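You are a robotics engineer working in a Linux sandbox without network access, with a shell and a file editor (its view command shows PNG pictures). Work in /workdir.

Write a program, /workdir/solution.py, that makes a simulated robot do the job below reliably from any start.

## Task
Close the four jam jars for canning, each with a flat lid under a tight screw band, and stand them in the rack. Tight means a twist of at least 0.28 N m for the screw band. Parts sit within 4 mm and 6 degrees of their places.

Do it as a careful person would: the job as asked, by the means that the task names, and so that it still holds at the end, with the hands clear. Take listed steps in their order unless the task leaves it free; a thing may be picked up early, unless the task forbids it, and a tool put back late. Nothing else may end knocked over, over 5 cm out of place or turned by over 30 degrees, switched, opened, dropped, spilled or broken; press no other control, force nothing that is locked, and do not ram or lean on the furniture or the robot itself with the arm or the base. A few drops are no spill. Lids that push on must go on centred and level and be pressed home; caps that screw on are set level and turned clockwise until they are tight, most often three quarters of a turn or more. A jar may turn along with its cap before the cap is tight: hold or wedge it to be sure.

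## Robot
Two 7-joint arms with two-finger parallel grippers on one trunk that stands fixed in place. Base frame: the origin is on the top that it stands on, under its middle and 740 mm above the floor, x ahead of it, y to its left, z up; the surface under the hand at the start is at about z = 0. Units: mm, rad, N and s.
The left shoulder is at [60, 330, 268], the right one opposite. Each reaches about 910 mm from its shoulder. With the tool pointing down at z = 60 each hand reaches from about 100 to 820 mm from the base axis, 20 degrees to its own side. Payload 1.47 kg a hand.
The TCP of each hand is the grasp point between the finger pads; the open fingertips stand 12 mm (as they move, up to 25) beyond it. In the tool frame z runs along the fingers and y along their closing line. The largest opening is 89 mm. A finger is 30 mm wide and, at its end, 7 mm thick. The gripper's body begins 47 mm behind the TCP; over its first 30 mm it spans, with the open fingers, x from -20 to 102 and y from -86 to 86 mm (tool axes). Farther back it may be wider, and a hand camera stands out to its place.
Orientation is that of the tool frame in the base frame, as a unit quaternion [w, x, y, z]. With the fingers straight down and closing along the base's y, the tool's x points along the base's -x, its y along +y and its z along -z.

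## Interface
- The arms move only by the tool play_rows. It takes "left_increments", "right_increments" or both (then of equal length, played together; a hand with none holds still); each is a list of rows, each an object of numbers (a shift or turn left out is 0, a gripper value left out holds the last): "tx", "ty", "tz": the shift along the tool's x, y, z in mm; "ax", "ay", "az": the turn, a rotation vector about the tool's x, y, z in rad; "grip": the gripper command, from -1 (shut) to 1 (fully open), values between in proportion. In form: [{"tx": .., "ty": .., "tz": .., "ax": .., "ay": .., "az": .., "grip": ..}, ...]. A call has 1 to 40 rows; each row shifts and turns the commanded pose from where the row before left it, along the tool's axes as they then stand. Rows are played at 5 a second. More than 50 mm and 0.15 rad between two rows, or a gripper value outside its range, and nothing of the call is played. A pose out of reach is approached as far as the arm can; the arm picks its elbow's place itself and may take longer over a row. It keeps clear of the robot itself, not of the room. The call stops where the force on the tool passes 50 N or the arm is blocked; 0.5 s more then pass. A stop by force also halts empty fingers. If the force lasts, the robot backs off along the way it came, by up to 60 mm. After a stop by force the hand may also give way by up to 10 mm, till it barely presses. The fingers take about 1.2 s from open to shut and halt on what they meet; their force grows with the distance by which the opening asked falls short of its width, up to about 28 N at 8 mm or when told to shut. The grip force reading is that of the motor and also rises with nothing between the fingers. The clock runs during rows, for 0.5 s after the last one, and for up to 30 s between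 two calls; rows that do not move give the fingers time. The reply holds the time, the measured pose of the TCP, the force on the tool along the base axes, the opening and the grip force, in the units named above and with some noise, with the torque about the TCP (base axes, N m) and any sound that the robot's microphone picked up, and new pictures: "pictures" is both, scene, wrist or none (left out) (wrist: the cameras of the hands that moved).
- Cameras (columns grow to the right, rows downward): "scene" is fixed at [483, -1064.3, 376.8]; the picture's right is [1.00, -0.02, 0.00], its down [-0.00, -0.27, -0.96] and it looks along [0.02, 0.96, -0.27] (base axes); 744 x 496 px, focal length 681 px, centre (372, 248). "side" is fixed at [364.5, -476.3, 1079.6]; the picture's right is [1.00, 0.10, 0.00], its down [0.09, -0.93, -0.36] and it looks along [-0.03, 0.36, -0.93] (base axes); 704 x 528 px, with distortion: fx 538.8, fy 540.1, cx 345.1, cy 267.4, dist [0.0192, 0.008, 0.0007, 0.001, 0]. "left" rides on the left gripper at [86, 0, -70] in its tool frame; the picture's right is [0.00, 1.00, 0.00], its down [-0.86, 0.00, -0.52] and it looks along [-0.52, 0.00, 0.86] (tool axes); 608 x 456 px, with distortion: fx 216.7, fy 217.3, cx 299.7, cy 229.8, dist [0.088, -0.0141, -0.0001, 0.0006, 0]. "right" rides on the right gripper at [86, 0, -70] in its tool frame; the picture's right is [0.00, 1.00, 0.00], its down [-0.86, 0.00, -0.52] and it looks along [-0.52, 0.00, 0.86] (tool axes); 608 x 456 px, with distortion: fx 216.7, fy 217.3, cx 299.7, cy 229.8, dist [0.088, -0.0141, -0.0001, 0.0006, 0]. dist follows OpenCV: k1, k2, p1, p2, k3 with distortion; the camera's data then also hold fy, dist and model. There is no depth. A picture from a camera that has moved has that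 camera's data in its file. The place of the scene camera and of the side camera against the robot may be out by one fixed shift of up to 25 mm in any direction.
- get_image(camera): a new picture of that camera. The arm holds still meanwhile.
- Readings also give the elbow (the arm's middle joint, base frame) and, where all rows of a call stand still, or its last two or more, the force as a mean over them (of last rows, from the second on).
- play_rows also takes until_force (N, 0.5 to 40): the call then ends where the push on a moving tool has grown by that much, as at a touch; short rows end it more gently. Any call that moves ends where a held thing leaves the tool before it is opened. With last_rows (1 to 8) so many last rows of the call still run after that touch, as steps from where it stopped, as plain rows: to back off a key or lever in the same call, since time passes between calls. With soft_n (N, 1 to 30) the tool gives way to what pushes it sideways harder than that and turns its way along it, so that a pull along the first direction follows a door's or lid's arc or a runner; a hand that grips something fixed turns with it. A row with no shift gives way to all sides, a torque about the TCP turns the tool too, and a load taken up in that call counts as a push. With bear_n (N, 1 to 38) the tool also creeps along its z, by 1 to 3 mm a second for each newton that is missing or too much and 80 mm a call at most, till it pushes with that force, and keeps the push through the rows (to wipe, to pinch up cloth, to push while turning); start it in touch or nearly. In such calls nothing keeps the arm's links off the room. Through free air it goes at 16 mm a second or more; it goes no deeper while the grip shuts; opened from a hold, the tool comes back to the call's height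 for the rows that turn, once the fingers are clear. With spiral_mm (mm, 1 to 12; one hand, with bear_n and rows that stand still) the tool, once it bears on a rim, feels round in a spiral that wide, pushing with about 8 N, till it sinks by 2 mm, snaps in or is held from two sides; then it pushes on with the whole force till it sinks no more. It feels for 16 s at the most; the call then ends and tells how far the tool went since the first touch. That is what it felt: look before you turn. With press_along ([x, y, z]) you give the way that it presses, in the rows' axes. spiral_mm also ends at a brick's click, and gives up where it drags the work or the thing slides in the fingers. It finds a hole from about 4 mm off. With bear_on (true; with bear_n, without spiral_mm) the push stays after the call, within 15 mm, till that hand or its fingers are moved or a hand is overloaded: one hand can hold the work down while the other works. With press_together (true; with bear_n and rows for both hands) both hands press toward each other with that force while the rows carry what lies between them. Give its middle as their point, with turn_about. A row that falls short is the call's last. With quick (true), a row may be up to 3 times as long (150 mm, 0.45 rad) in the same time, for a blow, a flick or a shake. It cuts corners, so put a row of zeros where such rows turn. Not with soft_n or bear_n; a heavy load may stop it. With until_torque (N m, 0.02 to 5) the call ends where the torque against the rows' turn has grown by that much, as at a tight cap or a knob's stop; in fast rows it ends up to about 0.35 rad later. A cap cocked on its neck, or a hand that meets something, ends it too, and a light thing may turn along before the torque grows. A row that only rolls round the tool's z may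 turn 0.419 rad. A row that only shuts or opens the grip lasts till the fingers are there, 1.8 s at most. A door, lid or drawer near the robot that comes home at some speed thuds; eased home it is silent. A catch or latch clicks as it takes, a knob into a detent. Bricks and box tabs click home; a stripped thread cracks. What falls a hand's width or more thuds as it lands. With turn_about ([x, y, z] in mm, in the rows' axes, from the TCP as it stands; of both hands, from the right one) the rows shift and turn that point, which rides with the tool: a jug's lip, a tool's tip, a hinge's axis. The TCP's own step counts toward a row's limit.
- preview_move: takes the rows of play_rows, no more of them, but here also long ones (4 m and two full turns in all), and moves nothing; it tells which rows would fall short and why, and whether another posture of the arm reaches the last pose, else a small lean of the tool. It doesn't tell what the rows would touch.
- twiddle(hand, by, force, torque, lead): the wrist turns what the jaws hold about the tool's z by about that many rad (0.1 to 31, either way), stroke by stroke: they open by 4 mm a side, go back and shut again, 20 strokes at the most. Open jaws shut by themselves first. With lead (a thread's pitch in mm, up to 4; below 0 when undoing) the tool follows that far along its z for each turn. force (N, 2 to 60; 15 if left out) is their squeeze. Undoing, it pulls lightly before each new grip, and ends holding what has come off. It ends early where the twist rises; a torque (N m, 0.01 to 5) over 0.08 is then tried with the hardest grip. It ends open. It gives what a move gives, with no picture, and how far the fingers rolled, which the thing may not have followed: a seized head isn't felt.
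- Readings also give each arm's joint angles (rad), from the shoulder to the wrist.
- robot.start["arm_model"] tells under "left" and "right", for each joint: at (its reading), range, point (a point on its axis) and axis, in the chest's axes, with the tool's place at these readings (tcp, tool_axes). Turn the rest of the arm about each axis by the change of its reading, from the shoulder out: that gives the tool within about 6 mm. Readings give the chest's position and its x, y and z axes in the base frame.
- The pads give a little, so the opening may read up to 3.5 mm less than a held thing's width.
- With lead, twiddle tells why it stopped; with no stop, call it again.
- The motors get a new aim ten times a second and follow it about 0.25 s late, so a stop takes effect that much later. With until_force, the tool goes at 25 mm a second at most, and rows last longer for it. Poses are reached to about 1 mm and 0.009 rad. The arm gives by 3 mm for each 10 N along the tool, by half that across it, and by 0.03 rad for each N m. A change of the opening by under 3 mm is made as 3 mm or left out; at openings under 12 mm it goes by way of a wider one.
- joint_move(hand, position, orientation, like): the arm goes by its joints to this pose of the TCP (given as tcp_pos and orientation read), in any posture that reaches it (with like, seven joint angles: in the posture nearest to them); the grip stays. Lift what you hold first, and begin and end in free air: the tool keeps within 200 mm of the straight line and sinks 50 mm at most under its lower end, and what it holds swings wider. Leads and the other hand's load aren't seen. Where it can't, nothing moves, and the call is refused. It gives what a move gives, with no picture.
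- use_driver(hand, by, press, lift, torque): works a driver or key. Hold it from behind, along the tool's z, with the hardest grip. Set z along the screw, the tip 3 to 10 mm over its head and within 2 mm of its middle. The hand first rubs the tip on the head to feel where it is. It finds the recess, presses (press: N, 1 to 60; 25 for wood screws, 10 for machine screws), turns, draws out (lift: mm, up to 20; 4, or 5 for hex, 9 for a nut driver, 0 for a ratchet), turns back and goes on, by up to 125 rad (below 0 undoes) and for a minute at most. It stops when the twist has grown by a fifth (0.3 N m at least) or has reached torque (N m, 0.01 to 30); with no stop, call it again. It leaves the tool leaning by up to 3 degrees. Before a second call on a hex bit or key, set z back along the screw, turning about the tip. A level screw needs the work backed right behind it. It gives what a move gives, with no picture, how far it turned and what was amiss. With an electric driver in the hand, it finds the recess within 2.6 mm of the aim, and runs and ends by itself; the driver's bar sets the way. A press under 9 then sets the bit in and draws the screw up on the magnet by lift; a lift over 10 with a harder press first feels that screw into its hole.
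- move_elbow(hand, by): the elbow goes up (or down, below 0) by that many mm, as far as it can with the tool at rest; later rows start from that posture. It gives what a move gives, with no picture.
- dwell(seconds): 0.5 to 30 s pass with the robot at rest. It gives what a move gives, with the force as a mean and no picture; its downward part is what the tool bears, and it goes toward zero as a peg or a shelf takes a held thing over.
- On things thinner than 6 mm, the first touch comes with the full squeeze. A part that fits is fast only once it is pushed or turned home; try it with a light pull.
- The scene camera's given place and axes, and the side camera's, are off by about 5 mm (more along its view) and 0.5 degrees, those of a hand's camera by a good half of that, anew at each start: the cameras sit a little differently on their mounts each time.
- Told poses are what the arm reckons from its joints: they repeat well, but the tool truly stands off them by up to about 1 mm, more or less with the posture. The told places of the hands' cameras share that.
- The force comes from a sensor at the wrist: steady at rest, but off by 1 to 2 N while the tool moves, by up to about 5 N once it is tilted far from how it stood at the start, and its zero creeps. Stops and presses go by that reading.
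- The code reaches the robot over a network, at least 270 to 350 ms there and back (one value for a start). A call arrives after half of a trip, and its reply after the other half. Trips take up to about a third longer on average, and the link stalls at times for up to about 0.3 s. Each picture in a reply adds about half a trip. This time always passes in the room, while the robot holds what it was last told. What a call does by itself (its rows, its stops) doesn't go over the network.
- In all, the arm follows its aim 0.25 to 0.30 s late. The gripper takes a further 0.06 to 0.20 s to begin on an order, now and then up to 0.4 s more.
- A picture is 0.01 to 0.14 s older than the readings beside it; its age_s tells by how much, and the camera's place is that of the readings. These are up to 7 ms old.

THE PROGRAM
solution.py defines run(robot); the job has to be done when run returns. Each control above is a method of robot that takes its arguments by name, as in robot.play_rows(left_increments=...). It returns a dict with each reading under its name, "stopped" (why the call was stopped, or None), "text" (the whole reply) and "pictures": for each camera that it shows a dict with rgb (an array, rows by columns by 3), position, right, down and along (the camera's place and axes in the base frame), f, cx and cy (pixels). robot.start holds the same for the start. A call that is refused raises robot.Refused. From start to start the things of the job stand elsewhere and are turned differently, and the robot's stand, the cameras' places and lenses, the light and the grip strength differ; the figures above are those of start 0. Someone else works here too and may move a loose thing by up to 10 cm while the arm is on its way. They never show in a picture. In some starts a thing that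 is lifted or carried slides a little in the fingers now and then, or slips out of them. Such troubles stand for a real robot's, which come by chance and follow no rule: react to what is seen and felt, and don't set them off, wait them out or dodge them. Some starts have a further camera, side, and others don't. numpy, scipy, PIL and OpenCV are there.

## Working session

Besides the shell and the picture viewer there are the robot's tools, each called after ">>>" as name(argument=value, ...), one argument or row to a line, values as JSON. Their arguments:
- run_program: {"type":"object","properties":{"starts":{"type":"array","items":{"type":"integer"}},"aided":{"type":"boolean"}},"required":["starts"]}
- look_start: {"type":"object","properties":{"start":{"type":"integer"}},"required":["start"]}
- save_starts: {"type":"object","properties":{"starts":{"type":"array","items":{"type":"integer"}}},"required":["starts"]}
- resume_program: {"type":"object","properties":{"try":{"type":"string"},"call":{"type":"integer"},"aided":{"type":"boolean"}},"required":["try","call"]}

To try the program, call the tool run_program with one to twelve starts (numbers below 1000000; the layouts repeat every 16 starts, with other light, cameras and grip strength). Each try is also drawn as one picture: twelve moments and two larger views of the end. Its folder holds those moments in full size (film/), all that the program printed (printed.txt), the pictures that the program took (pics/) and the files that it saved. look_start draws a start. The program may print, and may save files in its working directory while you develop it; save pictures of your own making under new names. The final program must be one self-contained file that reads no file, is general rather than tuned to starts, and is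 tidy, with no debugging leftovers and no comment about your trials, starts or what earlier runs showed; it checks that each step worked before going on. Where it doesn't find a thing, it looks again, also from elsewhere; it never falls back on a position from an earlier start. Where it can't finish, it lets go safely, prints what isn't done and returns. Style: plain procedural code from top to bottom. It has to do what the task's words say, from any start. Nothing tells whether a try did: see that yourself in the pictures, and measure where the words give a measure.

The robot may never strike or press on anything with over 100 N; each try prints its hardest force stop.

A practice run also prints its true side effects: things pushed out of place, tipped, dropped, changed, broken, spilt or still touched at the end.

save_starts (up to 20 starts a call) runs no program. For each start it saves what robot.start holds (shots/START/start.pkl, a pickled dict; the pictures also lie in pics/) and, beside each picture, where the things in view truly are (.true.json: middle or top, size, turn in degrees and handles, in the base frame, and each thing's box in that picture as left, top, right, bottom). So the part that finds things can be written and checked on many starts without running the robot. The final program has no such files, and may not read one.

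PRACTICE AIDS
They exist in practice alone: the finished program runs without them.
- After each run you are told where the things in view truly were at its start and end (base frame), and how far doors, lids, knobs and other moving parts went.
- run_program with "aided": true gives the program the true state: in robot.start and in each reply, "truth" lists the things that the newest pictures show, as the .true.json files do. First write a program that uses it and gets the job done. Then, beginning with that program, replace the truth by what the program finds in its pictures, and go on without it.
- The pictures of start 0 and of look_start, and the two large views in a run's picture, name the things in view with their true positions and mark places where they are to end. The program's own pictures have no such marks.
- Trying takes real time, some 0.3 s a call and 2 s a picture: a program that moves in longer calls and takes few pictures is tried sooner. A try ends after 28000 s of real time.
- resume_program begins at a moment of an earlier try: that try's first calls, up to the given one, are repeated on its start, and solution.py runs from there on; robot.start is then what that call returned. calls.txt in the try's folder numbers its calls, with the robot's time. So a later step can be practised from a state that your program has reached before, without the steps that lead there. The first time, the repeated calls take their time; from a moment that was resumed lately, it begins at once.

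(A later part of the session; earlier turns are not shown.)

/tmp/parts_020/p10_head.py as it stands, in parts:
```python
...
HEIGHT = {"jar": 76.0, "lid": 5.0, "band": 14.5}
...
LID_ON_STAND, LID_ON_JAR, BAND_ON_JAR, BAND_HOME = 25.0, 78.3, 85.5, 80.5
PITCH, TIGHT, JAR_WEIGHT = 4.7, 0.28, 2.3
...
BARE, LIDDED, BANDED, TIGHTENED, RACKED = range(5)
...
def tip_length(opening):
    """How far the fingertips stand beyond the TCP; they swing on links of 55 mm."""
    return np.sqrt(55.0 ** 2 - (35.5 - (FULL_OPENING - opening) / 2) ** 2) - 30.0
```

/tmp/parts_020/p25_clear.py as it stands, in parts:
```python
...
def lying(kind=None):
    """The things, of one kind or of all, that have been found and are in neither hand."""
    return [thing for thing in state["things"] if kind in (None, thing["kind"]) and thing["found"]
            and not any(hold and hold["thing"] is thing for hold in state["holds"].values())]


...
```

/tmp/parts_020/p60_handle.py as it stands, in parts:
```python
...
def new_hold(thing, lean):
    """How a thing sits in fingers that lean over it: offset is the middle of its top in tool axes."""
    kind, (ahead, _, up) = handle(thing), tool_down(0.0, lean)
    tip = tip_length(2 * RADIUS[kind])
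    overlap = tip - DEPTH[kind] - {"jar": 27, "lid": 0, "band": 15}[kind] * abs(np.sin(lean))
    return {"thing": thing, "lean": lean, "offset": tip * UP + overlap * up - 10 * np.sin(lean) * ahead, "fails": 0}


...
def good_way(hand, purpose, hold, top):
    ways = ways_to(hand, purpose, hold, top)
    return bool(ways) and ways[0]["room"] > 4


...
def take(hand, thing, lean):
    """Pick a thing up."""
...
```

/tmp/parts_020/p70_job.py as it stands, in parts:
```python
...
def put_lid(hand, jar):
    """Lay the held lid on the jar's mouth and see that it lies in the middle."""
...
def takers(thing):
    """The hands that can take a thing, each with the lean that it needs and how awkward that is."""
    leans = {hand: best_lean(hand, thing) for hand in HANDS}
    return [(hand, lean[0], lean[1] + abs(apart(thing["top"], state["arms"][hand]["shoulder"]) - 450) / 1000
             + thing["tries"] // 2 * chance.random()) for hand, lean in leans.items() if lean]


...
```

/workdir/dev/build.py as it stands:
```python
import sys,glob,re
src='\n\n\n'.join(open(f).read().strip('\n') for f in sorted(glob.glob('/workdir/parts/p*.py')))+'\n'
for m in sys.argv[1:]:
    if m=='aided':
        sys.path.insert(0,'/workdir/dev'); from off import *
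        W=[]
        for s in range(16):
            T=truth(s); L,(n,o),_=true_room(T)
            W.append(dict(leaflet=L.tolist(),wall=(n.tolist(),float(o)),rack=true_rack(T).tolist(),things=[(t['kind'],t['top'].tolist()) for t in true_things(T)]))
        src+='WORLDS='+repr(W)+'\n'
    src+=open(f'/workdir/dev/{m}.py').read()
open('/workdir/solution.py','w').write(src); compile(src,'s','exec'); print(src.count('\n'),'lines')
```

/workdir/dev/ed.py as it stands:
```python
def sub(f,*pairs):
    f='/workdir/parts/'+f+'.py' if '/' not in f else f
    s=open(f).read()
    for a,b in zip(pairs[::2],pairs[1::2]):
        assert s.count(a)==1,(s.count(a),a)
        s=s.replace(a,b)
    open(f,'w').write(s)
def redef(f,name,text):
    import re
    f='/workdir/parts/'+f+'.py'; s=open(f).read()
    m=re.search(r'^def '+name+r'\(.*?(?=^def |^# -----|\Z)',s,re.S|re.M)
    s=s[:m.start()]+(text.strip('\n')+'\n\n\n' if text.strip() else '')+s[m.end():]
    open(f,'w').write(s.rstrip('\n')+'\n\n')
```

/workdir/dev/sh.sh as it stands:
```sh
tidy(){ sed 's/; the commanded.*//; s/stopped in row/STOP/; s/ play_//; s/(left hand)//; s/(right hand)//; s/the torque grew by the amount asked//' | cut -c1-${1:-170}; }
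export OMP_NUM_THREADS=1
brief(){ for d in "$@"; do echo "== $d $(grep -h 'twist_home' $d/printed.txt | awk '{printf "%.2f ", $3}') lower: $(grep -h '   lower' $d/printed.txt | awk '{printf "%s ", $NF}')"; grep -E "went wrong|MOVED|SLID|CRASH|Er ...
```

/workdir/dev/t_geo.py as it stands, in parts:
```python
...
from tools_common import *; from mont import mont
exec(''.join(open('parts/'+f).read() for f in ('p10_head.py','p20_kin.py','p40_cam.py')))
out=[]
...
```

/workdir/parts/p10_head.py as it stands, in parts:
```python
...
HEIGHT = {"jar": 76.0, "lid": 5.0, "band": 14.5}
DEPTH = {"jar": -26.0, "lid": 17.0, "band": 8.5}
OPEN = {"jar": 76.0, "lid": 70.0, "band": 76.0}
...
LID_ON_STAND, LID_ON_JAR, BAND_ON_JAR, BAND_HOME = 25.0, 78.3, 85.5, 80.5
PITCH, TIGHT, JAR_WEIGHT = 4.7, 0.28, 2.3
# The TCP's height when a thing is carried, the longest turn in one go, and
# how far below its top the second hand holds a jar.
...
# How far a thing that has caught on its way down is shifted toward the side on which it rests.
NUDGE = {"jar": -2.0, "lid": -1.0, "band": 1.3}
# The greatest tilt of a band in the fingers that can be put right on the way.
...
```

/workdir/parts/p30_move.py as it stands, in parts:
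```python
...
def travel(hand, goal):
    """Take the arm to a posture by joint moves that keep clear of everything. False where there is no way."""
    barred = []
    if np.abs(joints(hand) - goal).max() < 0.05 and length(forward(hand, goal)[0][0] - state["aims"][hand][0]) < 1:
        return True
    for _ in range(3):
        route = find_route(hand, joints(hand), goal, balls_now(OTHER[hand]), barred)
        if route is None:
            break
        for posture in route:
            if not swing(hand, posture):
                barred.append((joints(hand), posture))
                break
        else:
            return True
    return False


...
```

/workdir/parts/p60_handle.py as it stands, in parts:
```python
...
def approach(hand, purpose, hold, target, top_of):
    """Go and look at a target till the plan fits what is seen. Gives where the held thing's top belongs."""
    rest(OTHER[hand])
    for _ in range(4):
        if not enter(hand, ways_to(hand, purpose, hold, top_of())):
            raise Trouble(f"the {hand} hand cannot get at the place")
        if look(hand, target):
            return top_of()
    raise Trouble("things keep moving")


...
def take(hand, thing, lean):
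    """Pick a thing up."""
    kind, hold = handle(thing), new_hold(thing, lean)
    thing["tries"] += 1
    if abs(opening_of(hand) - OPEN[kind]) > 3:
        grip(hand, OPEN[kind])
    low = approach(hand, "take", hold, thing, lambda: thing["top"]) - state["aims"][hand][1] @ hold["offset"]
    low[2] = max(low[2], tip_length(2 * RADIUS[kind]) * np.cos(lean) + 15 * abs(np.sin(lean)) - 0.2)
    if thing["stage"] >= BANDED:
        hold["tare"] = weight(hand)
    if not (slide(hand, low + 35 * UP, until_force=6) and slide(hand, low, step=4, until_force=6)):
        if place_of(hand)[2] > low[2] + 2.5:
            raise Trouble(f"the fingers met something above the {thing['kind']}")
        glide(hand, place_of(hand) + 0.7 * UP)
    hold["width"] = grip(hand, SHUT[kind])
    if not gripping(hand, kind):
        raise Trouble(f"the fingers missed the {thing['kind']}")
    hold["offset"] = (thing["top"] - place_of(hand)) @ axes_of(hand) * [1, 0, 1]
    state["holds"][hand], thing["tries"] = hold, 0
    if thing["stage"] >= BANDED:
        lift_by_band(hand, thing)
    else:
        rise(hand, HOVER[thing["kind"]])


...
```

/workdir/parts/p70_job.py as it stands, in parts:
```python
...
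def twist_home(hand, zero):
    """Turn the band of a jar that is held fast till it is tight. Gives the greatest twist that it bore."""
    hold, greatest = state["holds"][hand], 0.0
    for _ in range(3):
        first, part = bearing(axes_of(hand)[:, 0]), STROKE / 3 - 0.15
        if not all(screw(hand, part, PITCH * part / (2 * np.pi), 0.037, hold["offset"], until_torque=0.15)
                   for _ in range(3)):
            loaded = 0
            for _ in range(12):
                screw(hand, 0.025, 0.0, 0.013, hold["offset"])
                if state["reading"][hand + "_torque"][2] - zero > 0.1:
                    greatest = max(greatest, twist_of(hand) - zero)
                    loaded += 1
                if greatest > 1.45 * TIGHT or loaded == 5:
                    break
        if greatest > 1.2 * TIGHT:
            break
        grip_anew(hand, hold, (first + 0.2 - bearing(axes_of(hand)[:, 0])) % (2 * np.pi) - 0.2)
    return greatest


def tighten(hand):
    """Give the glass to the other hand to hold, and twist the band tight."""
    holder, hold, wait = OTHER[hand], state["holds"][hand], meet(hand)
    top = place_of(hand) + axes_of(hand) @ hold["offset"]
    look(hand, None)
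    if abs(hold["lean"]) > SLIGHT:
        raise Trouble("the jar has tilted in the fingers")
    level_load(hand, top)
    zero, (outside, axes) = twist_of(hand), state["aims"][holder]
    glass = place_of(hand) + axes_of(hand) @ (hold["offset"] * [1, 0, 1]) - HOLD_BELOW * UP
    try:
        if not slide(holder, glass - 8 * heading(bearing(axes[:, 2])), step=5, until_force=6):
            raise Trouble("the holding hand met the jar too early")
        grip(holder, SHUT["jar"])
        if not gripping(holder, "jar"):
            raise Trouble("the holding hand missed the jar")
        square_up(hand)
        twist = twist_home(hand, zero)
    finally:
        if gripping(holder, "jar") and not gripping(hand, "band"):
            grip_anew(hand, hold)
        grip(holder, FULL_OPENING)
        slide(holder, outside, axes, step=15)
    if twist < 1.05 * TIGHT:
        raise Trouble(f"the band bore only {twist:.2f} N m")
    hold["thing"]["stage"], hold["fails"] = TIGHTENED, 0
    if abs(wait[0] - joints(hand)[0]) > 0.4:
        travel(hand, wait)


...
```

>>> run_program(
  starts=[96,99,100,101,102,107,109,111],
)

```text
start 96: the program ran to its end; ended at 906 s after 439 calls; force stops 0; side effects: none; picture: runs/020_start96/film.png
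truly, at the start (base frame, mm): canning rack middle [431.0, -119.0, 27.0], turned 115.0 degrees; strawberry jam jar middle [252.0, 3.0, 38.0], turned 153.0 degrees; flat lid middle [182.0, 98.0, 22.0], turned -45.0 degrees; strawberry jam jar middle [619.0, -222.0, 38.0], turned 120.0 degrees; flat lid middle [592.0, -313.0, 22.0], turned -45.0 degrees; strawberry jam jar middle [308.0, 97.0, 38.0], turned 130.0 degrees; flat lid middle [115.0, 30.0, 22.0], turned -45.0 degrees; strawberry jam jar middle [283.0, -345.0, 38.0], turned -98.0 degrees; flat lid middle [525.0, -381.0, 22.0], turned -45.0 degrees; screw band middle [72.0, 197.0, 7.0], turned 164.0 degrees; screw band middle [815.0, -259.0, 7.0], turned -96.0 degrees; screw band middle [186.0, -224.0, 7.0], turned -51.0 degrees; screw band middle [595.0, -415.0, 7.0], turned 139.0 degrees; leaflet middle [643.0, 9.0, 133.0], turned -48.0 degrees
truly, at the end (base frame, mm): canning rack middle [431.0, -119.0, 27.0], turned 115.0 degrees; strawberry jam jar middle [410.0, -179.0, 46.0], turned -2.0 degrees; flat lid middle [410.0, -180.0, 84.0], turned 143.0 degrees; strawberry jam jar middle [371.0, -97.0, 46.0], turned 157.0 degrees; flat lid middle [455.0, -60.0, 84.0], turned -93.0 degrees; strawberry jam jar middle [454.0, -60.0, 46.0], turned 12.0 degrees; flat lid middle [371.0, -97.0, 84.0], turned 50.0 degrees; strawberry jam jar middle [492.0, -142.0, 46.0], turned 153.0 degrees; flat lid middle [493.0, -142.0, 84.0], turned 156.0 degrees; screw band middle [410.0, -179.0, 81.0], turned -101.0 degrees; screw band middle [454.0, -60.0, 81.0], turned -39.0 degrees; screw band middle [371.0, -97.0, 81.0], turned -75.0 degrees; screw band middle [492.0, -142.0, 81.0], turned -167.0 degrees; leaflet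 middle [643.0, 9.0, 133.0], turned -48.0 degrees

start 99: the program ran to its end; ended at 858 s after 415 calls; force stops 0; side effects: none; picture: runs/020_start99/film.png
truly, at the start (base frame, mm): canning rack middle [380.0, -202.0, 27.0], turned 47.0 degrees; strawberry jam jar middle [217.0, 112.0, 38.0], turned 47.0 degrees; flat lid middle [182.0, 27.0, 22.0], turned -45.0 degrees; strawberry jam jar middle [301.0, -372.0, 38.0], turned 166.0 degrees; flat lid middle [592.0, -383.0, 22.0], turned -45.0 degrees; strawberry jam jar middle [-57.0, -145.0, 38.0], turned -137.0 degrees; flat lid middle [115.0, -41.0, 22.0], turned -45.0 degrees; strawberry jam jar middle [483.0, -346.0, 38.0], turned 15.0 degrees; flat lid middle [525.0, -451.0, 22.0], turned -45.0 degrees; screw band middle [71.0, 176.0, 7.0], turned -52.0 degrees; screw band middle [464.0, -521.0, 7.0], turned 45.0 degrees; screw band middle [141.0, -219.0, 7.0], turned -74.0 degrees; screw band middle [613.0, -527.0, 7.0], turned 174.0 degrees; leaflet middle [524.0, 41.0, 133.0], turned -48.0 degrees
truly, at the end (base frame, mm): canning rack middle [380.0, -202.0, 27.0], turned 47.0 degrees; strawberry jam jar middle [316.0, -206.0, 46.0], turned -138.0 degrees; flat lid middle [378.0, -140.0, 84.0], turned -174.0 degrees; strawberry jam jar middle [444.0, -200.0, 46.0], turned 156.0 degrees; flat lid middle [444.0, -200.0, 84.0], turned -15.0 degrees; strawberry jam jar middle [382.0, -267.0, 46.0], turned -101.0 degrees; flat lid middle [316.0, -207.0, 84.0], turned -161.0 degrees; strawberry jam jar middle [378.0, -140.0, 46.0], turned -7.0 degrees; flat lid middle [382.0, -267.0, 84.0], turned 127.0 degrees; screw band middle [378.0, -140.0, 81.0], turned -105.0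 degrees; screw band middle [382.0, -267.0, 81.0], turned -9.0 degrees; screw band middle [316.0, -206.0, 81.0], turned 144.0 degrees; screw band middle [444.0, -200.0, 81.0], turned -67.0 degrees; leaflet middle [524.0, 41.0, 133.0], turned -48.0 degrees

start 100: the program ran to its end; ended at 929 s after 428 calls; force stops 0; side effects: none; picture: runs/020_start100/film.png
truly, at the start (base frame, mm): canning rack middle [387.0, 2.0, 27.0], turned 70.0 degrees; strawberry jam jar middle [210.0, 68.0, 38.0], turned 113.0 degrees; flat lid middle [110.0, 48.0, 22.0], turned 0.0 degrees; strawberry jam jar middle [574.0, 42.0, 38.0], turned 17.0 degrees; flat lid middle [690.0, 48.0, 22.0], turned 0.0 degrees; strawberry jam jar middle [94.0, -192.0, 38.0], turned -96.0 degrees; flat lid middle [110.0, -48.0, 22.0], turned 0.0 degrees; strawberry jam jar middle [605.0, -89.0, 38.0], turned -88.0 degrees; flat lid middle [690.0, -48.0, 22.0], turned 0.0 degrees; screw band middle [17.0, -96.0, 7.0], turned -99.0 degrees; screw band middle [763.0, 179.0, 7.0], turned 174.0 degrees; screw band middle [246.0, -204.0, 7.0], turned 133.0 degrees; screw band middle [807.0, -62.0, 7.0], turned -2.0 degrees; leaflet middle [441.0, 308.0, 133.0], turned -13.0 degrees
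truly, at the end (base frame, mm): canning rack middle [387.0, 2.0, 27.0], turned 70.0 degrees; strawberry jam jar middle [416.0, -56.0, 46.0], turned 30.0 degrees; flat lid middle [444.0, 29.0, 84.0], turned 165.0 degrees; strawberry jam jar middle [359.0, 60.0, 46.0], turned 132.0 degrees; flat lid middle [330.0, -25.0, 84.0], turned -12.0 degrees; strawberry jam jar middle [445.0, 28.0, 46.0], turned 69.0 degrees; flat lid middle [358.0, 60.0, 84.0], turned 144.0 degrees; strawberry jam jar middle [330.0, -25.0, 46.0], turned -115.0 degrees; flat lid middle [415.0, -55.0, 84.0], turned -68.0 degrees; screw band middle [359.0, 60.0, 81.0], turned -96.0 degrees; screw band middle [416.0, -56.0, 81.0], turned 128.0 degrees; screw band middle [445.0, 28.0, 81.0], turned 89.0 degrees; screw band middle [330.0, -25.0, 81.0], turned 98.0 degrees; leaflet middle [441.0, 308.0, 133.0], turned -13.0 degrees

start 101: the program ran to its end; ended at 840 s after 405 calls; force stops 0; side effects: none; picture: runs/020_start101/film.png
truly, at the start (base frame, mm): canning rack middle [298.0, -126.0, 27.0], turned -37.0 degrees; strawberry jam jar middle [274.0, 163.0, 38.0], turned 56.0 degrees; flat lid middle [182.0, 98.0, 22.0], turned -45.0 degrees; strawberry jam jar middle [447.0, -54.0, 38.0], turned -122.0 degrees; flat lid middle [592.0, -313.0, 22.0], turned -45.0 degrees; strawberry jam jar middle [80.0, 121.0, 38.0], turned -156.0 degrees; flat lid middle [115.0, 30.0, 22.0], turned -45.0 degrees; strawberry jam jar middle [484.0, -216.0, 38.0], turned 88.0 degrees; flat lid middle [525.0, -381.0, 22.0], turned -45.0 degrees; screw band middle [360.0, 26.0, 7.0], turned 26.0 degrees; screw band middle [708.0, -342.0, 7.0], turned 7.0 degrees; screw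 band middle [249.0, 326.0, 7.0], turned 135.0 degrees; screw band middle [607.0, -499.0, 7.0], turned 171.0 degrees; leaflet middle [553.0, 131.0, 133.0], turned -52.0 degrees
truly, at the end (base frame, mm): canning rack middle [298.0, -126.0, 27.0], turned -37.0 degrees; strawberry jam jar middle [361.0, -118.0, 46.0], turned -94.0 degrees; flat lid middle [234.0, -135.0, 84.0], turned 97.0 degrees; strawberry jam jar middle [234.0, -135.0, 46.0], turned 73.0 degrees; flat lid middle [361.0, -118.0, 84.0], turned -143.0 degrees; strawberry jam jar middle [307.0, -189.0, 46.0], turned -116.0 degrees; flat lid middle [289.0, -62.0, 84.0], turned 146.0 degrees; strawberry jam jar middle [289.0, -63.0, 46.0], turned -41.0 degrees; flat lid middle [308.0, -190.0, 84.0], turned -170.0 degrees; screw band middle [234.0, -135.0, 81.0], turned 10.0 degrees; screw band middle [361.0, -118.0, 81.0], turned 46.0 degrees; screw band middle [289.0, -63.0, 81.0], turned 27.0 degrees; screw band middle [307.0, -189.0, 81.0], turned -140.0 degrees; leaflet middle [553.0, 131.0, 133.0], turned -52.0 degrees

start 102: the program ran to its end; ended at 1085 s after 501 calls; force stops 0; side effects: none; picture: runs/020_start102/film.png
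truly, at the start (base frame, mm): canning rack middle [287.0, 59.0, 27.0], turned 154.0 degrees; strawberry jam jar middle [688.0, 380.0, 38.0], turned -164.0 degrees; flat lid middle [522.0, 242.0, 22.0], turned -135.0 degrees; strawberry jam jar middle [196.0, -115.0, 38.0], turned -2.0 degrees; flat lid middle [112.0, -168.0, 22.0], turned -135.0 degrees; strawberry jam jar middle [372.0, 257.0, 38.0], turned -102.0 degrees; flat lid middle [454.0, 310.0, 22.0], turned -135.0 degrees; strawberry jam jar middle [-95.0, -195.0, 38.0], turned -146.0 degrees; flat lid middle [44.0, -100.0, 22.0], turned -135.0 degrees; screw band middle [595.0, 144.0, 7.0], turned -54.0 degrees; screw band middle [236.0, -306.0, 7.0], turned 157.0 degrees; screw band middle [484.0, 407.0, 7.0], turned 69.0 degrees; screw band middle [145.0, -229.0, 7.0], turned -4.0 degrees; leaflet middle [548.0, -164.0, 133.0], turned -137.0 degrees
truly, at the end (base frame, mm): canning rack middle [287.0, 59.0, 27.0], turned 154.0 degrees; strawberry jam jar middle [346.0, 79.0, 46.0], turned 27.0 degrees; flat lid middle [345.0, 79.0, 84.0], turned 99.0 degrees; strawberry jam jar middle [307.0, -1.0, 46.0], turned -91.0 degrees; flat lid middle [225.0, 38.0, 84.0], turned -52.0 degrees; strawberry jam jar middle [265.0, 120.0, 46.0], turned 105.0 degrees; flat lid middle [265.0, 119.0, 84.0], turned 60.0 degrees; strawberry jam jar middle [226.0, 38.0, 46.0], turned 90.0 degrees; flat lid middle [308.0, -1.0, 84.0], turned -122.0 degrees; screw band middle [265.0, 120.0, 81.0], turned -80.0 degrees; screw band middle [307.0, -1.0, 81.0], turned 133.0 degrees; screw band middle [346.0, 79.0, 81.0], turned -29.0 degrees; screw band middle [226.0, 38.0, 81.0], turned 95.0 degrees; leaflet middle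 [548.0, -164.0, 133.0], turned -137.0 degrees

start 107: the program ran to its end; ended at 996 s after 474 calls; force stops 0; side effects: none; picture: runs/020_start107/film.png
truly, at the start (base frame, mm): canning rack middle [392.0, -122.0, 27.0], turned 129.0 degrees; strawberry jam jar middle [261.0, -253.0, 38.0], turned -137.0 degrees; flat lid middle [182.0, 98.0, 22.0], turned -45.0 degrees; strawberry jam jar middle [607.0, -175.0, 38.0], turned 47.0 degrees; flat lid middle [592.0, -313.0, 22.0], turned -45.0 degrees; strawberry jam jar middle [59.0, 86.0, 38.0], turned -137.0 degrees; flat lid middle [115.0, 30.0, 22.0], turned -45.0 degrees; strawberry jam jar middle [712.0, -250.0, 38.0], turned -60.0 degrees; flat lid middle [525.0, -381.0, 22.0], turned -45.0 degrees; screw band middle [4.0, 154.0, 7.0], turned -49.0 degrees; screw band middle [709.0, -399.0, 7.0], turned 14.0 degrees; screw band middle [143.0, -175.0, 7.0], turned -56.0 degrees; screw band middle [601.0, -528.0, 7.0], turned -58.0 degrees; leaflet middle [540.0, 144.0, 133.0], turned -40.0 degrees
truly, at the end (base frame, mm): canning rack middle [392.0, -122.0, 27.0], turned 129.0 degrees; strawberry jam jar middle [398.0, -59.0, 46.0], turned 76.0 degrees; flat lid middle [328.0, -116.0, 84.0], turned 110.0 degrees; strawberry jam jar middle [455.0, -129.0, 46.0], turned 180.0 degrees; flat lid middle [455.0, -129.0, 84.0], turned 101.0 degrees; strawberry jam jar middle [386.0, -186.0, 46.0], turned 90.0 degrees; flat lid middle [398.0, -59.0, 84.0], turned 77.0 degrees; strawberry jam jar middle [328.0, -116.0, 46.0], turned 166.0 degrees; flat lid middle [386.0, -186.0, 84.0], turned -172.0 degrees; screw band middle [398.0, -59.0, 81.0], turned -58.0 degrees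; screw band middle [455.0, -129.0, 81.0], turned -42.0 degrees; screw band middle [328.0, -116.0, 81.0], turned -95.0 degrees; screw band middle [386.0, -186.0, 81.0], turned -10.0 degrees; leaflet middle [540.0, 144.0, 133.0], turned -40.0 degrees

start 109: the program ran to its end; ended at 903 s after 436 calls; force stops 0; side effects: none; picture: runs/020_start109/film.png
truly, at the start (base frame, mm): canning rack middle [392.0, 66.0, 27.0], turned 51.0 degrees; strawberry jam jar middle [500.0, 211.0, 38.0], turned -63.0 degrees; flat lid middle [592.0, 313.0, 22.0], turned -135.0 degrees; strawberry jam jar middle [235.0, -36.0, 38.0], turned -55.0 degrees; flat lid middle [182.0, -98.0, 22.0], turned -135.0 degrees; strawberry jam jar middle [399.0, 324.0, 38.0], turned -69.0 degrees; flat lid middle [525.0, 381.0, 22.0], turned -135.0 degrees; strawberry jam jar middle [141.0, 212.0, 38.0], turned 177.0 degrees; flat lid middle [115.0, -30.0, 22.0], turned -135.0 degrees; screw band middle [682.0, 256.0, 7.0], turned 173.0 degrees; screw band middle [211.0, -237.0, 7.0], turned 87.0 degrees; screw band middle [582.0, 550.0, 7.0], turned 126.0 degrees; screw band middle [21.0, -124.0, 7.0], turned -134.0 degrees; leaflet middle [582.0, -73.0, 133.0], turned -143.0 degrees
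truly, at the end (base frame, mm): canning rack middle [392.0, 66.0, 27.0], turned 51.0 degrees; strawberry jam jar middle [399.0, 3.0, 46.0], turned 97.0 degrees; flat lid middle [385.0, 130.0, 84.0], turned 72.0 degrees; strawberry jam jar middle [330.0, 59.0, 46.0], turned 46.0 degrees; flat lid middle [399.0, 3.0, 84.0], turned 119.0 degrees; strawberry jam jar middle [385.0, 130.0, 46.0], turned 139.0 degrees; flat lid middle [456.0, 72.0, 84.0], turned 118.0 degrees; strawberry jam jar middle [456.0, 73.0, 46.0], turned 34.0 degrees; flat lid middle [330.0, 60.0, 84.0], turned -29.0 degrees; screw band middle [385.0, 130.0, 81.0], turned 149.0 degrees; screw band middle [399.0, 3.0, 81.0], turned -75.0 degrees; screw band middle [456.0, 73.0, 81.0], turned 70.0 degrees; screw band middle [330.0, 59.0, 81.0], turned 174.0 degrees; leaflet middle [582.0, -73.0, 133.0], turned -143.0 degrees

start 111: the program ran to its end; ended at 896 s after 431 calls; force stops 0; side effects: none; picture: runs/020_start111/film.png
truly, at the start (base frame, mm): canning rack middle [378.0, 71.0, 27.0], turned -77.0 degrees; strawberry jam jar middle [544.0, -77.0, 38.0], turned 126.0 degrees; flat lid middle [690.0, -48.0, 22.0], turned 180.0 degrees; strawberry jam jar middle [179.0, -133.0, 38.0], turned -169.0 degrees; flat lid middle [110.0, -48.0, 22.0], turned 180.0 degrees; strawberry jam jar middle [568.0, 141.0, 38.0], turned -157.0 degrees; flat lid middle [690.0, 48.0, 22.0], turned 180.0 degrees; strawberry jam jar middle [356.0, -159.0, 38.0], turned 102.0 degrees; flat lid middle [110.0, 48.0, 22.0], turned 180.0 degrees; screw band middle [804.0, -53.0, 7.0], turned 9.0 degrees; screw band middle [-11.0, -119.0, 7.0], turned -21.0 degrees; screw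 band middle [772.0, 152.0, 7.0], turned -146.0 degrees; screw band middle [59.0, 148.0, 7.0], turned -162.0 degrees; leaflet middle [396.0, -326.0, 133.0], turned 179.0 degrees
truly, at the end (base frame, mm): canning rack middle [378.0, 71.0, 27.0], turned -77.0 degrees; strawberry jam jar middle [432.0, 38.0, 46.0], turned 49.0 degrees; flat lid middle [432.0, 38.0, 84.0], turned 58.0 degrees; strawberry jam jar middle [413.0, 126.0, 46.0], turned 76.0 degrees; flat lid middle [414.0, 125.0, 84.0], turned 58.0 degrees; strawberry jam jar middle [324.0, 104.0, 46.0], turned 77.0 degrees; flat lid middle [324.0, 104.0, 84.0], turned -145.0 degrees; strawberry jam jar middle [345.0, 18.0, 46.0], turned -14.0 degrees; flat lid middle [345.0, 18.0, 84.0], turned -44.0 degrees; screw band middle [324.0, 104.0, 81.0], turned -115.0 degrees; screw band middle [413.0, 126.0, 81.0], turned 71.0 degrees; screw band middle [345.0, 18.0, 81.0], turned -150.0 degrees; screw band middle [432.0, 38.0, 81.0], turned 150.0 degrees; leaflet middle [396.0, -326.0, 133.0], turned 179.0 degrees
```

```bash
cd /workdir; . dev/sh.sh; cp -r parts /tmp/parts_020; N=14 W=170 brief runs/020_* | grep -v REFUSED
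```

```text
== runs/020_start100 0.49 0.52 0.44 0.52  lower: -0.0 3.1 0.3 0.7 1.7 0.9 -0.1 0.6 1.2 0.3 0.0 1.1 -0.1 0.0 0.5 0.1 
      1    SLID [-1.4 -0.4  7.1] by [-2.3 -0.1 -1. ] lean -0.033 []
      1 All four jars are closed tight and stand in the rack.
== runs/020_start101 0.61 0.47 0.61 0.53  lower: 0.3 2.8 0.6 0.8 0.4 0.6 0.8 1.2 0.3 0.9 1.7 1.2 0.5 0.6 
      1    SLID [0.9 0.3 7.4] by [ 1.   1.1 -0.7] lean -0.024 []
      1 All four jars are closed tight and stand in the rack.
== runs/020_start102 0.63 0.55 0.52 0.53  lower: 0.1 0.9 0.2 1.1 0.5 0.5 1.4 0.1 -0.3 0.5 0.9 0.1 0.1 0.4 1.6 
      1 A step went wrong: the fingers missed the jar
      1    MOVED jar [ -94.6 -194.6   76. ] [ -26.3 -209.6   76. ] []
      2 A step went wrong: the right hand cannot get at the place
      1 All four jars are closed tight and stand in the rack.
== runs/020_start107 0.58 0.42 0.42 0.48  lower: 0.3 3.0 0.5 0.1 0.3 0.4 0.7 2.8 0.5 -0.0 0.5 1.4 0.5 0.2 0.8 
      1 All four jars are closed tight and stand in the rack.
== runs/020_start109 0.52 0.49 0.54 0.35  lower: 0.1 0.6 -0.8 0.7 0.3 0.7 1.5 2.6 0.0 0.9 0.1 1.7 -0.4 0.5 0.4 
      1    MOVED jar [497. 210.  76.] [515.1 264.2  76. ] []
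      1 All four jars are closed tight and stand in the rack.
== runs/020_start111 0.41 0.49 0.58 0.44  lower: 0.4 0.7 -0.5 0.3 0.0 0.6 0.6 1.4 1.0 0.2 0.5 -0.0 -1.8 0.6 1.1 
      2 A step went wrong: the lid slipped in the left hand
      1    SLID [-5.5  0.6 11.6] by [-4.3  0.6 -1.8] lean 0.400 []
      1 All four jars are closed tight and stand in the rack.
== runs/020_start96 0.61 0.35 0.52 0.57  lower: 2.0 0.7 0.7 2.0 0.1 0.9 0.1 2.4 1.2 0.6 1.3 1.9 0.3 -4.2 0.5 
      1 A step went wrong: the jar is not where it was
      1 All four jars are closed tight and stand in the rack.
== runs/020_start99 0.37 0.42 0.57 0.54  lower: -0.1 -0.0 0.1 0.3 1.4 0.9 0.2 0.2 2.1 0.3 0.6 -0.5 1.2 1.4 0.7 0.8 
      1    MOVED jar [ -40. -132.   76.] [ -56.6 -145.8   76. ] []
      1    MOVED jar [ 479. -348.   76.] [ 497.7 -259.1   76. ] []
      1    SLID [ 0.9  1.  12.1] by [-0.1  1.  -1.3] lean -0.432 []
      1 All four jars are closed tight and stand in the rack.
```

```bash
cd /workdir; . dev/sh.sh; grep -B7 -A6 "went wrong" runs/020_start111/printed.txt | tidy 140; echo; grep -B4 -A14 "went wrong" runs/020_start96/printed.txt | tidy 140;  grep -B12 -A8 -e "-> -4.2" runs/020_start96/printed.txt | tidy 140
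```

```text
  [126] l x2 force6 t=253.0 p=[691.3, 48.7, 77.7] yaw=-79 F=[-0.2, -0.2, -0.4] Tz=0.02 w=70.1  
  [127] l x9 force6 t=255.6 p=[691.2, 48.4, 41.9] yaw=-79 F=[0.1, -0.1, 0.0] Tz=0.01 w=70.1  
  [128] l grip0.12 t=257.5 p=[691.1, 48.4, 42.9] yaw=-79 F=[0.07, -0.22, 0.86] Tz=0.02 w=51.8  
  [129] l x5 t=259.4 p=[691.1, 48.2, 134.8] yaw=-79 F=[-0.1, -0.8, -0.7] Tz=0.01 w=51.8  
PUT_LID left jar[ 356. -156.   76.] (real 464)
  [130] l joint t=261.8 p=[341.0, -114.2, 136.5] yaw=-59 F=[-0.2, 0.1, -0.2] Tz=0.01 w=49.6 stopped : the held thing left the tool
TROUBLE in put_lid the lid slipped in the left hand
A step went wrong: the lid slipped in the left hand
MAKE_SAFE (real 468)
  [131] l dwell t=263.2 p=[340.9, -114.2, 136.6] yaw=-59 F=[0.02, -0.37, -0.29] Tz=0.01 w=49.6  
  [132] l grip0.12 t=264.2 p=[340.9, -114.2, 136.6] yaw=-59 F=[0.01, -0.36, -0.3] Tz=0.01 w=49.6  
NOTE_DROPPED left (real 470)
  [133] l grip0.71 t=265.9 p=[340.9, -114.2, 136.5] yaw=-59 F=[0.02, -0.37, -0.27] Tz=0.01 w=75.5  
  [134] l x7 t=268.1 p=[340.3, -114.5, 200.2] yaw=-59 F=[0.1, -0.4, -0.1] Tz=0.02 w=75.5  
--
  [145] l x3 force6 t=291.4 p=[144.3, -77.3, 60.8] yaw=-51 F=[0.2, 0.0, -0.2] Tz=0.02 w=69.4  
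  [146] l x9 force6 t=294.1 p=[145.0, -77.7, 25.2] yaw=-51 F=[0.0, -0.2, 0.0] Tz=0.01 w=69.4  
  [147] l grip0.12 t=295.8 p=[145.1, -77.5, 25.3] yaw=-51 F=[0.05, -0.17, 0.25] Tz=0.02 w=52.5  
  [148] l x6 t=297.9 p=[144.9, -77.6, 135.7] yaw=-51 F=[0.4, -0.7, -0.1] Tz=0.01 w=52.5  
PUT_LID left jar[566. 144.  76.] (real 508)
  [149] l joint t=299.9 p=[479.1, 100.8, 136.1] yaw=-24 F=[3.0, 4.1, -0.8] Tz=0.0 w=49.9 stopped : the held thing left the tool
TROUBLE in put_lid the lid slipped in the left hand
A step went wrong: the lid slipped in the left hand
MAKE_SAFE (real 511)
  [150] l dwell t=301.2 p=[472.0, 89.6, 136.4] yaw=-25 F=[0.01, -0.52, -0.3] Tz=0.02 w=49.9  
  [151] l grip0.12 t=302.2 p=[472.1, 89.5, 136.4] yaw=-25 F=[0.16, -0.55, -0.3] Tz=0.01 w=49.9  
NOTE_DROPPED left (real 513)
  [152] l grip0.71 t=304.0 p=[472.0, 89.5, 136.3] yaw=-25 F=[0.14, -0.57, -0.27] Tz=0.01 w=76.2  
  [153] l x7 t=306.4 p=[471.7, 89.6, 200.1] yaw=-25 F=[0.2, -0.6, -0.2] Tz=0.01 w=76.2  

  [130] r joint t=266.0 p=[573.3, -214.2, 135.2] yaw=-2 F=[0.1, 0.1, 0.2] Tz=0.02 w=52.9  
  [132] picture p027 right
   hold [ 0.3 -0.6 16.7] by [ 0.5 -0.6  0. ] lean 0.000 []
TROUBLE in put_lid the jar is not where it was
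A step went wrong: the jar is not where it was
MAKE_SAFE (real 504)
  [133] r dwell t=268.3 p=[573.3, -214.1, 135.1] yaw=-2 F=[0.13, 0.05, 0.29] Tz=0.02 w=52.9  
  [134] r grip0.12 t=269.4 p=[573.3, -214.2, 135.1] yaw=-2 F=[0.15, 0.07, 0.26] Tz=0.01 w=52.9  
  [135] r x7 t=271.6 p=[573.5, -213.7, 200.3] yaw=-2 F=[0.2, 0.0, 0.2] Tz=0.01 w=52.9  
SURVEY 0 (real 511)
  [136] r joint t=274.9 p=[576.9, -224.8, 250.0] yaw=-114 F=[0.4, -0.2, 0.0] Tz=0.02 w=52.9  
  [137] picture p028 right
  [138] r joint t=279.0 p=[576.8, -225.2, 249.8] yaw=11 F=[0.0, -0.6, -0.3] Tz=0.01 w=52.9  {'QERR': [-0.08, 0.0, 0.08, -0.0, -0.02, 0.0, 0.
  [139] picture p029 right
  [140] r joint t=283.1 p=[577.2, -225.9, 249.9] yaw=138 F=[0.3, -0.4, 0.0] Tz=0.0 w=52.9  
  [141] picture p030 right
   STOCK missing 0 jar[563, -189, 76] rack [ 431.5 -118.2    2. ]
PUT_LID right jar[311.  96.  76.] (real 531)
  [142] r joint t=286.6 p=[321.0, 46.8, 134.9] yaw=101 F=[-0.1, -0.4, -0.5] Tz=0.01 w=52.9  {'QERR': [-0.18, 0.0, 0.19, 0.0, -0.03, -0.0, 0.
  [376] r x9 force6 t=770.6 p=[314.3, 165.3, 22.9] yaw=63 F=[0.0, 0.0, 0.3] Tz=0.0 w=75.5  
  [377] r grip-1.00 t=772.9 p=[314.3, 165.3, 23.2] yaw=63 F=[0.05, -0.03, 0.23] Tz=0.01 w=60.3  
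  [378] r x6 t=775.0 p=[315.0, 165.0, 134.9] yaw=63 F=[0.4, 0.0, 0.2] Tz=0.01 w=60.3  
RUN_BAND_DOWN right jar[ 562.7 -188.5   78.3] (real 1453)
  [379] r joint t=778.6 p=[592.1, -228.0, 134.7] yaw=127 F=[0.1, 0.1, 0.5] Tz=0.01 w=60.3  
  [381] picture p056 right
   hold [-0.6  0.9  7.9] by [-0.9  0.9 -0.8] lean 0.010 []
   pin jar [ 562.9 -187.7   78.3] by [0.2 0.8 0. ] []
  [382] r dwell t=780.8 p=[592.2, -228.0, 134.9] yaw=127 F=[0.06, -0.02, 0.3] Tz=0.01 w=60.3  
  [383] r x4 t=782.5 p=[561.5, -187.1, 134.4] yaw=127 F=[-0.1, 0.2, 0.4] Tz=0.01 w=59.9  
  [384] r x7 force4 t=784.8 p=[561.3, -187.1, 103.0] yaw=127 F=[0.0, -0.2, 0.2] Tz=0.01 w=59.2  
  [385] r x13 force3.5 t=787.8 p=[561.2, -186.8, 89.2] yaw=127 F=[-0.6, 0.2, 0.2] Tz=0.0 w=59.2 STOP 11 : F
   lower [ 562.7 -186.9   85.5] -> -4.2
  [386] r x1 t=788.9 p=[561.2, -186.7, 89.2] yaw=127 F=[-1.2, 0.1, 2.3] Tz=0.0 w=59.2  
   SIDE [0.24, -0.97] torque [-0.08, -0.02, -0.01] [-1.2, 0.1, 2.3]
  [387] r x3 t=790.4 p=[561.3, -186.8, 96.3] yaw=127 F=[0.2, 0.4, -2.5] Tz=0.0 w=59.2  
  [388] r dwell t=791.7 p=[561.5, -186.7, 96.3] yaw=127 F=[0.34, 0.33, -2.41] Tz=0.0 w=59.2  
  [389] r x14 force3.5 t=794.1 p=[561.7, -186.6, 89.3] yaw=127 F=[-0.7, 0.1, 0.1] Tz=-0.01 w=59.2 STOP 8 : F
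GRIP_ANEW right 6 (real 1489)
  [390] r grip0.71 t=795.6 p=[561.2, -186.6, 89.1] yaw=127 F=[0.02, 0.06, 0.1] Tz=0.0 w=75.5  
  [391] r x1 t=796.7 p=[561.6, -187.6, 93.3] yaw=127 F=[0.2, 0.0, -0.1] Tz=0.01 w=75.5  
```

```bash
cd /workdir; . dev/sh.sh; grep -B22 -e "twist_home 0.35" runs/020_start96/printed.txt | sed 's/ p=.*yaw/ yaw/' | tidy 110; cat runs/0[12]*/printed.txt | grep -o "{'.*" | grep -v -E "^\{'(QERR|left'|right')" | sed 's/[-0-9.]\+/N/g' | cut -c1-110 | sort | uniq -c | sort -rn | head -20
```

```text
     82 {'hardest press of base, trunk or arm so far': 'N N', 'stops so far': N}
     48 {'right hand out of reach, approached as far as the arm can': 'row N'}
     48 {'left hand out of reach, approached as far as the arm can': 'row N'}
     19 {'left hand out of reach, approached as far as the arm can': 'row N (row N: the arm would meet the other arm; 
      5 {'the left forearm leant on something, up to N N': '', 'hardest press of base, trunk or arm so far': 'N N', 's
      4 {'hardest press of base, trunk or arm so far': 'N N', 'stops so far': N, 'QERR': [N, N, N, N, N, N, N]}
      2 {'stopped (left hand)': 'the held thing left the tool; the commanded pose is now the measured one'}
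      1 {'stopped (right hand)': 'the held thing left the tool; the commanded pose is now the measured one', 'QERR': [
      1 {'stopped (left hand)': 'the held thing left the tool; the commanded pose is now the measured one', 'QERR': [N
      1 {'heard': 'thud, thud'}
      1 {'heard': 'thud'}
      1 {'heard': 'thud', 'stopped (right hand)': 'the held thing left the tool; the commanded pose is now the measure
```

```bash
cd /workdir; python - <<'E'
import glob,re
import numpy as np
for f in sorted(glob.glob('/workdir/runs/01[134]*/printed.txt')+glob.glob('/workdir/runs/02*/printed.txt')):
    if 'start67' in f: continue
    ctx='';out=[]; wprev=None
    for l in open(f):
        if re.match(r'(TAKE|SET_ASIDE|PUT_LID|RUN_BAND|TIGHTEN|STOW|SURVEY|CHECK|CALIB)',l): ctx=l.split()[0]
        if l.startswith('TAKE'): kind=l.split()[2][:3]
        m=re.match(r'   (SLID|hold) \[(.*?)\] by \[(.*?)\] lean (\S+)',l)
        if m:
            by=np.array(m.group(3).split(),float)
            if np.linalg.norm(by)>2.7 or 0.05<abs(float(m.group(4)))<0.15: out.append(f"{kind}/{ctx[:5]}{by.tolist()}@{m.group(4)}")
        if 'went wrong' in l and 'slipped' in l: out.append('OUT '+kind+'/'+ctx[:5])
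    if out: print(f[23:26],*out)
E
. dev/sh.sh; grep -B16 -E "twist_home 0.3[0-7]" runs/020_start96/printed.txt runs/020_start109/printed.txt -h | sed 's/ p=.*yaw/ yaw/' | tidy 100
```

```text
49/ ban/RUN_B[-0.3, -0.7, -6.0]@-0.009 ban/SET_A[-0.4, -3.5, -0.3]@0.600
55/ ban/TIGHT[-0.9, 0.3, -3.4]@-0.001
59/ ban/STOW[1.4, -2.2, -0.8]@-0.009 OUT lid/PUT_L lid/PUT_L[-3.1, -1.0, -0.0]@0.000
62/ ban/STOW[-3.8, 1.5, 0.7]@-0.005
64/ ban/SET_A[0.8, 0.5, -2.9]@-0.418
68/ lid/PUT_L[-2.4, -0.4, 2.9]@0.021
81/ ban/SET_A[1.2, -8.0, 0.8]@0.600
88/ ban/STOW[3.1, 0.2, -0.5]@-0.004 ban/STOW[-3.0, 1.5, 0.5]@-0.003
89/ ban/STOW[2.7, -0.2, 0.8]@0.002 ban/TIGHT[-0.6, -0.5, -2.9]@-0.009
90/ lid/PUT_L[0.1, 0.0, -2.2]@-0.097
92/ OUT lid/PUT_L ban/STOW[2.7, -0.4, -1.2]@-0.011 lid/PUT_L[2.0, 0.2, 20.3]@0.007 OUT lid/PUT_L ban/STOW[2.1, -0.8, -1.6]@-0.016 lid/PUT_L[3.8, -0.1, -0.0]@0.000
94/ ban/STOW[-1.0, -0.4, 4.3]@-0.007
102 ban/STOW[2.7, -0.1, -0.1]@-0.010
111 OUT lid/PUT_L OUT lid/PUT_L ban/SET_A[-4.3, 0.6, -1.8]@0.400
96/ ban/STOW[1.6, -2.1, -0.7]@-0.011
  [206] l x40 torque0.15 t=433.2 yaw=-108 F=[0.4, 0.4, -4.0] Tz=-0.13 w=60.3 STOP 8 : 
  [207] l x2 t=434.5 yaw=-109 F=[0.3, -1.8, -3.5] Tz=0.14 w=60.3  
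  [208] l dwell t=435.8 yaw=-109 F=[0.49, -1.91, -3.31] Tz=0.15 w=60.3  
  [209] l dwell t=437.2 yaw=-109 F=[0.48, -2.02, -3.25] Tz=0.13 w=60.3  
  [210] l x2 t=438.4 yaw=-110 F=[0.3, -1.6, -3.1] Tz=0.33 w=60.3  
  [211] l dwell t=439.8 yaw=-110 F=[0.59, -1.46, -2.96] Tz=0.36 w=60.3  
  [212] l dwell t=441.1 yaw=-110 F=[0.67, -1.3, -2.98] Tz=0.29 w=60.3  
  [213] l x2 t=442.3 yaw=-112 F=[0.6, -1.3, -3.2] Tz=0.36 w=60.3  
  [214] l dwell t=443.7 yaw=-112 F=[1.0, -1.29, -2.85] Tz=0.35 w=60.3  
  [215] l dwell t=445.0 yaw=-112 F=[1.1, -1.15, -2.85] Tz=0.34 w=60.3  
  [216] l x2 t=446.3 yaw=-113 F=[2.1, -0.2, -2.9] Tz=0.33 w=60.3  
  [217] l dwell t=447.6 yaw=-113 F=[2.69, -0.12, -2.75] Tz=0.3 w=60.3  
  [218] l dwell t=448.9 yaw=-113 F=[3.0, 0.11, -2.69] Tz=0.29 w=60.3  
  [219] l x2 t=450.3 yaw=-114 F=[1.3, -0.2, -2.0] Tz=0.28 w=60.3  
  [220] l dwell t=451.6 yaw=-115 F=[1.16, -0.36, -1.99] Tz=0.26 w=60.3  
  [221] l dwell t=452.9 yaw=-115 F=[0.95, -0.41, -2.1] Tz=0.25 w=60.3  
   -> twist_home 0.3466666666666667
--
  [400] r x40 torque0.15 t=840.4 yaw=-16 F=[0.0, -0.9, -4.0] Tz=-0.13 w=60.4 STOP 5 : 
  [401] r x2 t=841.6 yaw=-16 F=[-1.1, -1.2, -3.0] Tz=0.25 w=60.4  
  [402] r dwell t=843.0 yaw=-16 F=[-1.29, -1.05, -2.74] Tz=0.15 w=60.4  
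  [403] r dwell t=844.5 yaw=-16 F=[-1.38, -0.98, -2.66] Tz=0.24 w=60.4  
  [404] r x2 t=845.7 yaw=-17 F=[-0.8, -1.0, -2.8] Tz=0.38 w=60.4  
  [405] r dwell t=847.0 yaw=-18 F=[-0.51, -0.98, -2.7] Tz=0.36 w=60.4  
  [406] r dwell t=848.4 yaw=-18 F=[-0.33, -1.04, -2.66] Tz=0.33 w=60.4  
  [407] r x2 t=849.6 yaw=-20 F=[-0.4, -0.8, -2.6] Tz=0.22 w=60.0  
  [408] r dwell t=851.0 yaw=-20 F=[-0.35, -0.81, -2.47] Tz=0.22 w=60.0  
  [409] r dwell t=852.3 yaw=-20 F=[-0.3, -0.81, -2.48] Tz=0.2 w=60.0  
  [410] r x2 t=853.6 yaw=-21 F=[-0.3, -0.8, -2.8] Tz=0.22 w=60.0  
  [411] r dwell t=855.0 yaw=-21 F=[-0.53, -0.68, -2.75] Tz=0.2 w=60.0  
  [412] r dwell t=856.3 yaw=-21 F=[-0.55, -0.6, -2.78] Tz=0.19 w=60.0  
  [413] r x2 t=857.6 yaw=-23 F=[-0.5, -0.8, -2.8] Tz=0.24 w=59.7  
  [414] r dwell t=858.9 yaw=-23 F=[-0.39, -0.61, -2.77] Tz=0.08 w=59.7  
  [415] r dwell t=860.2 yaw=-23 F=[-0.36, -0.61, -2.74] Tz=0.27 w=59.7  
   -> twist_home 0.35333333333333333
```

```bash
cd /workdir/dev; cat > _e.py <<'E'
from ed import *
sub('p10_head','"lid": 17.0, "band": 8.5}','"lid": 11.5, "band": 8.5}','NUDGE = {"jar": -2.0, "lid": -1.0,','NUDGE = {"jar": -2.0, "lid": 0.8,')
sub('p60_handle','''    low[2] = max(low[2], tip_length(''','''    floor = LID_ON_JAR - HEIGHT["lid"] if kind == "lid" and thing["top"][2] > HEIGHT["jar"] else 0
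    low[2] = max(low[2], floor + tip_length(''')
sub('p70_job','''    for _ in range(3):
        first, part''','''    for _ in range(4):
        first, part''','if greatest > 1.45 * TIGHT or loaded == 5:','if greatest > FIRM or loaded == 5:','if greatest > 1.2 * TIGHT:','if greatest > FIRM:','if twist < 1.05 * TIGHT:','if twist < 1.1 * TIGHT:')
sub('p10_head','PITCH, TIGHT, JAR_WEIGHT = 4.7, 0.28, 2.3\n','PITCH, JAR_WEIGHT = 4.7, 2.3\n# The twist that a band has to bear, and the one that is aimed at.\nTIGHT, FIRM = 0.28, 0.41\n')
E
python _e.py; cat > lids.py <<'E'

_survey2 = survey
def survey(pictures):
    _survey2(pictures)
    for _ in range(4):
        options = [(e + 3 * abs(l), h, l, p, j) for p in lying("lid") for h, l, e in takers(p) for j in lying("jar") if j["stage"] == BARE and good_way(h, "put", new_hold(p, l), j["top"])]
        if not options: break
        _, hand, lean, part, jar = min(options, key=lambda o: o[0])
        take(hand, part, lean); put_lid(hand, jar)
    raise RuntimeError("test over")
E
python build.py log lids
```

```text
1934 lines
```

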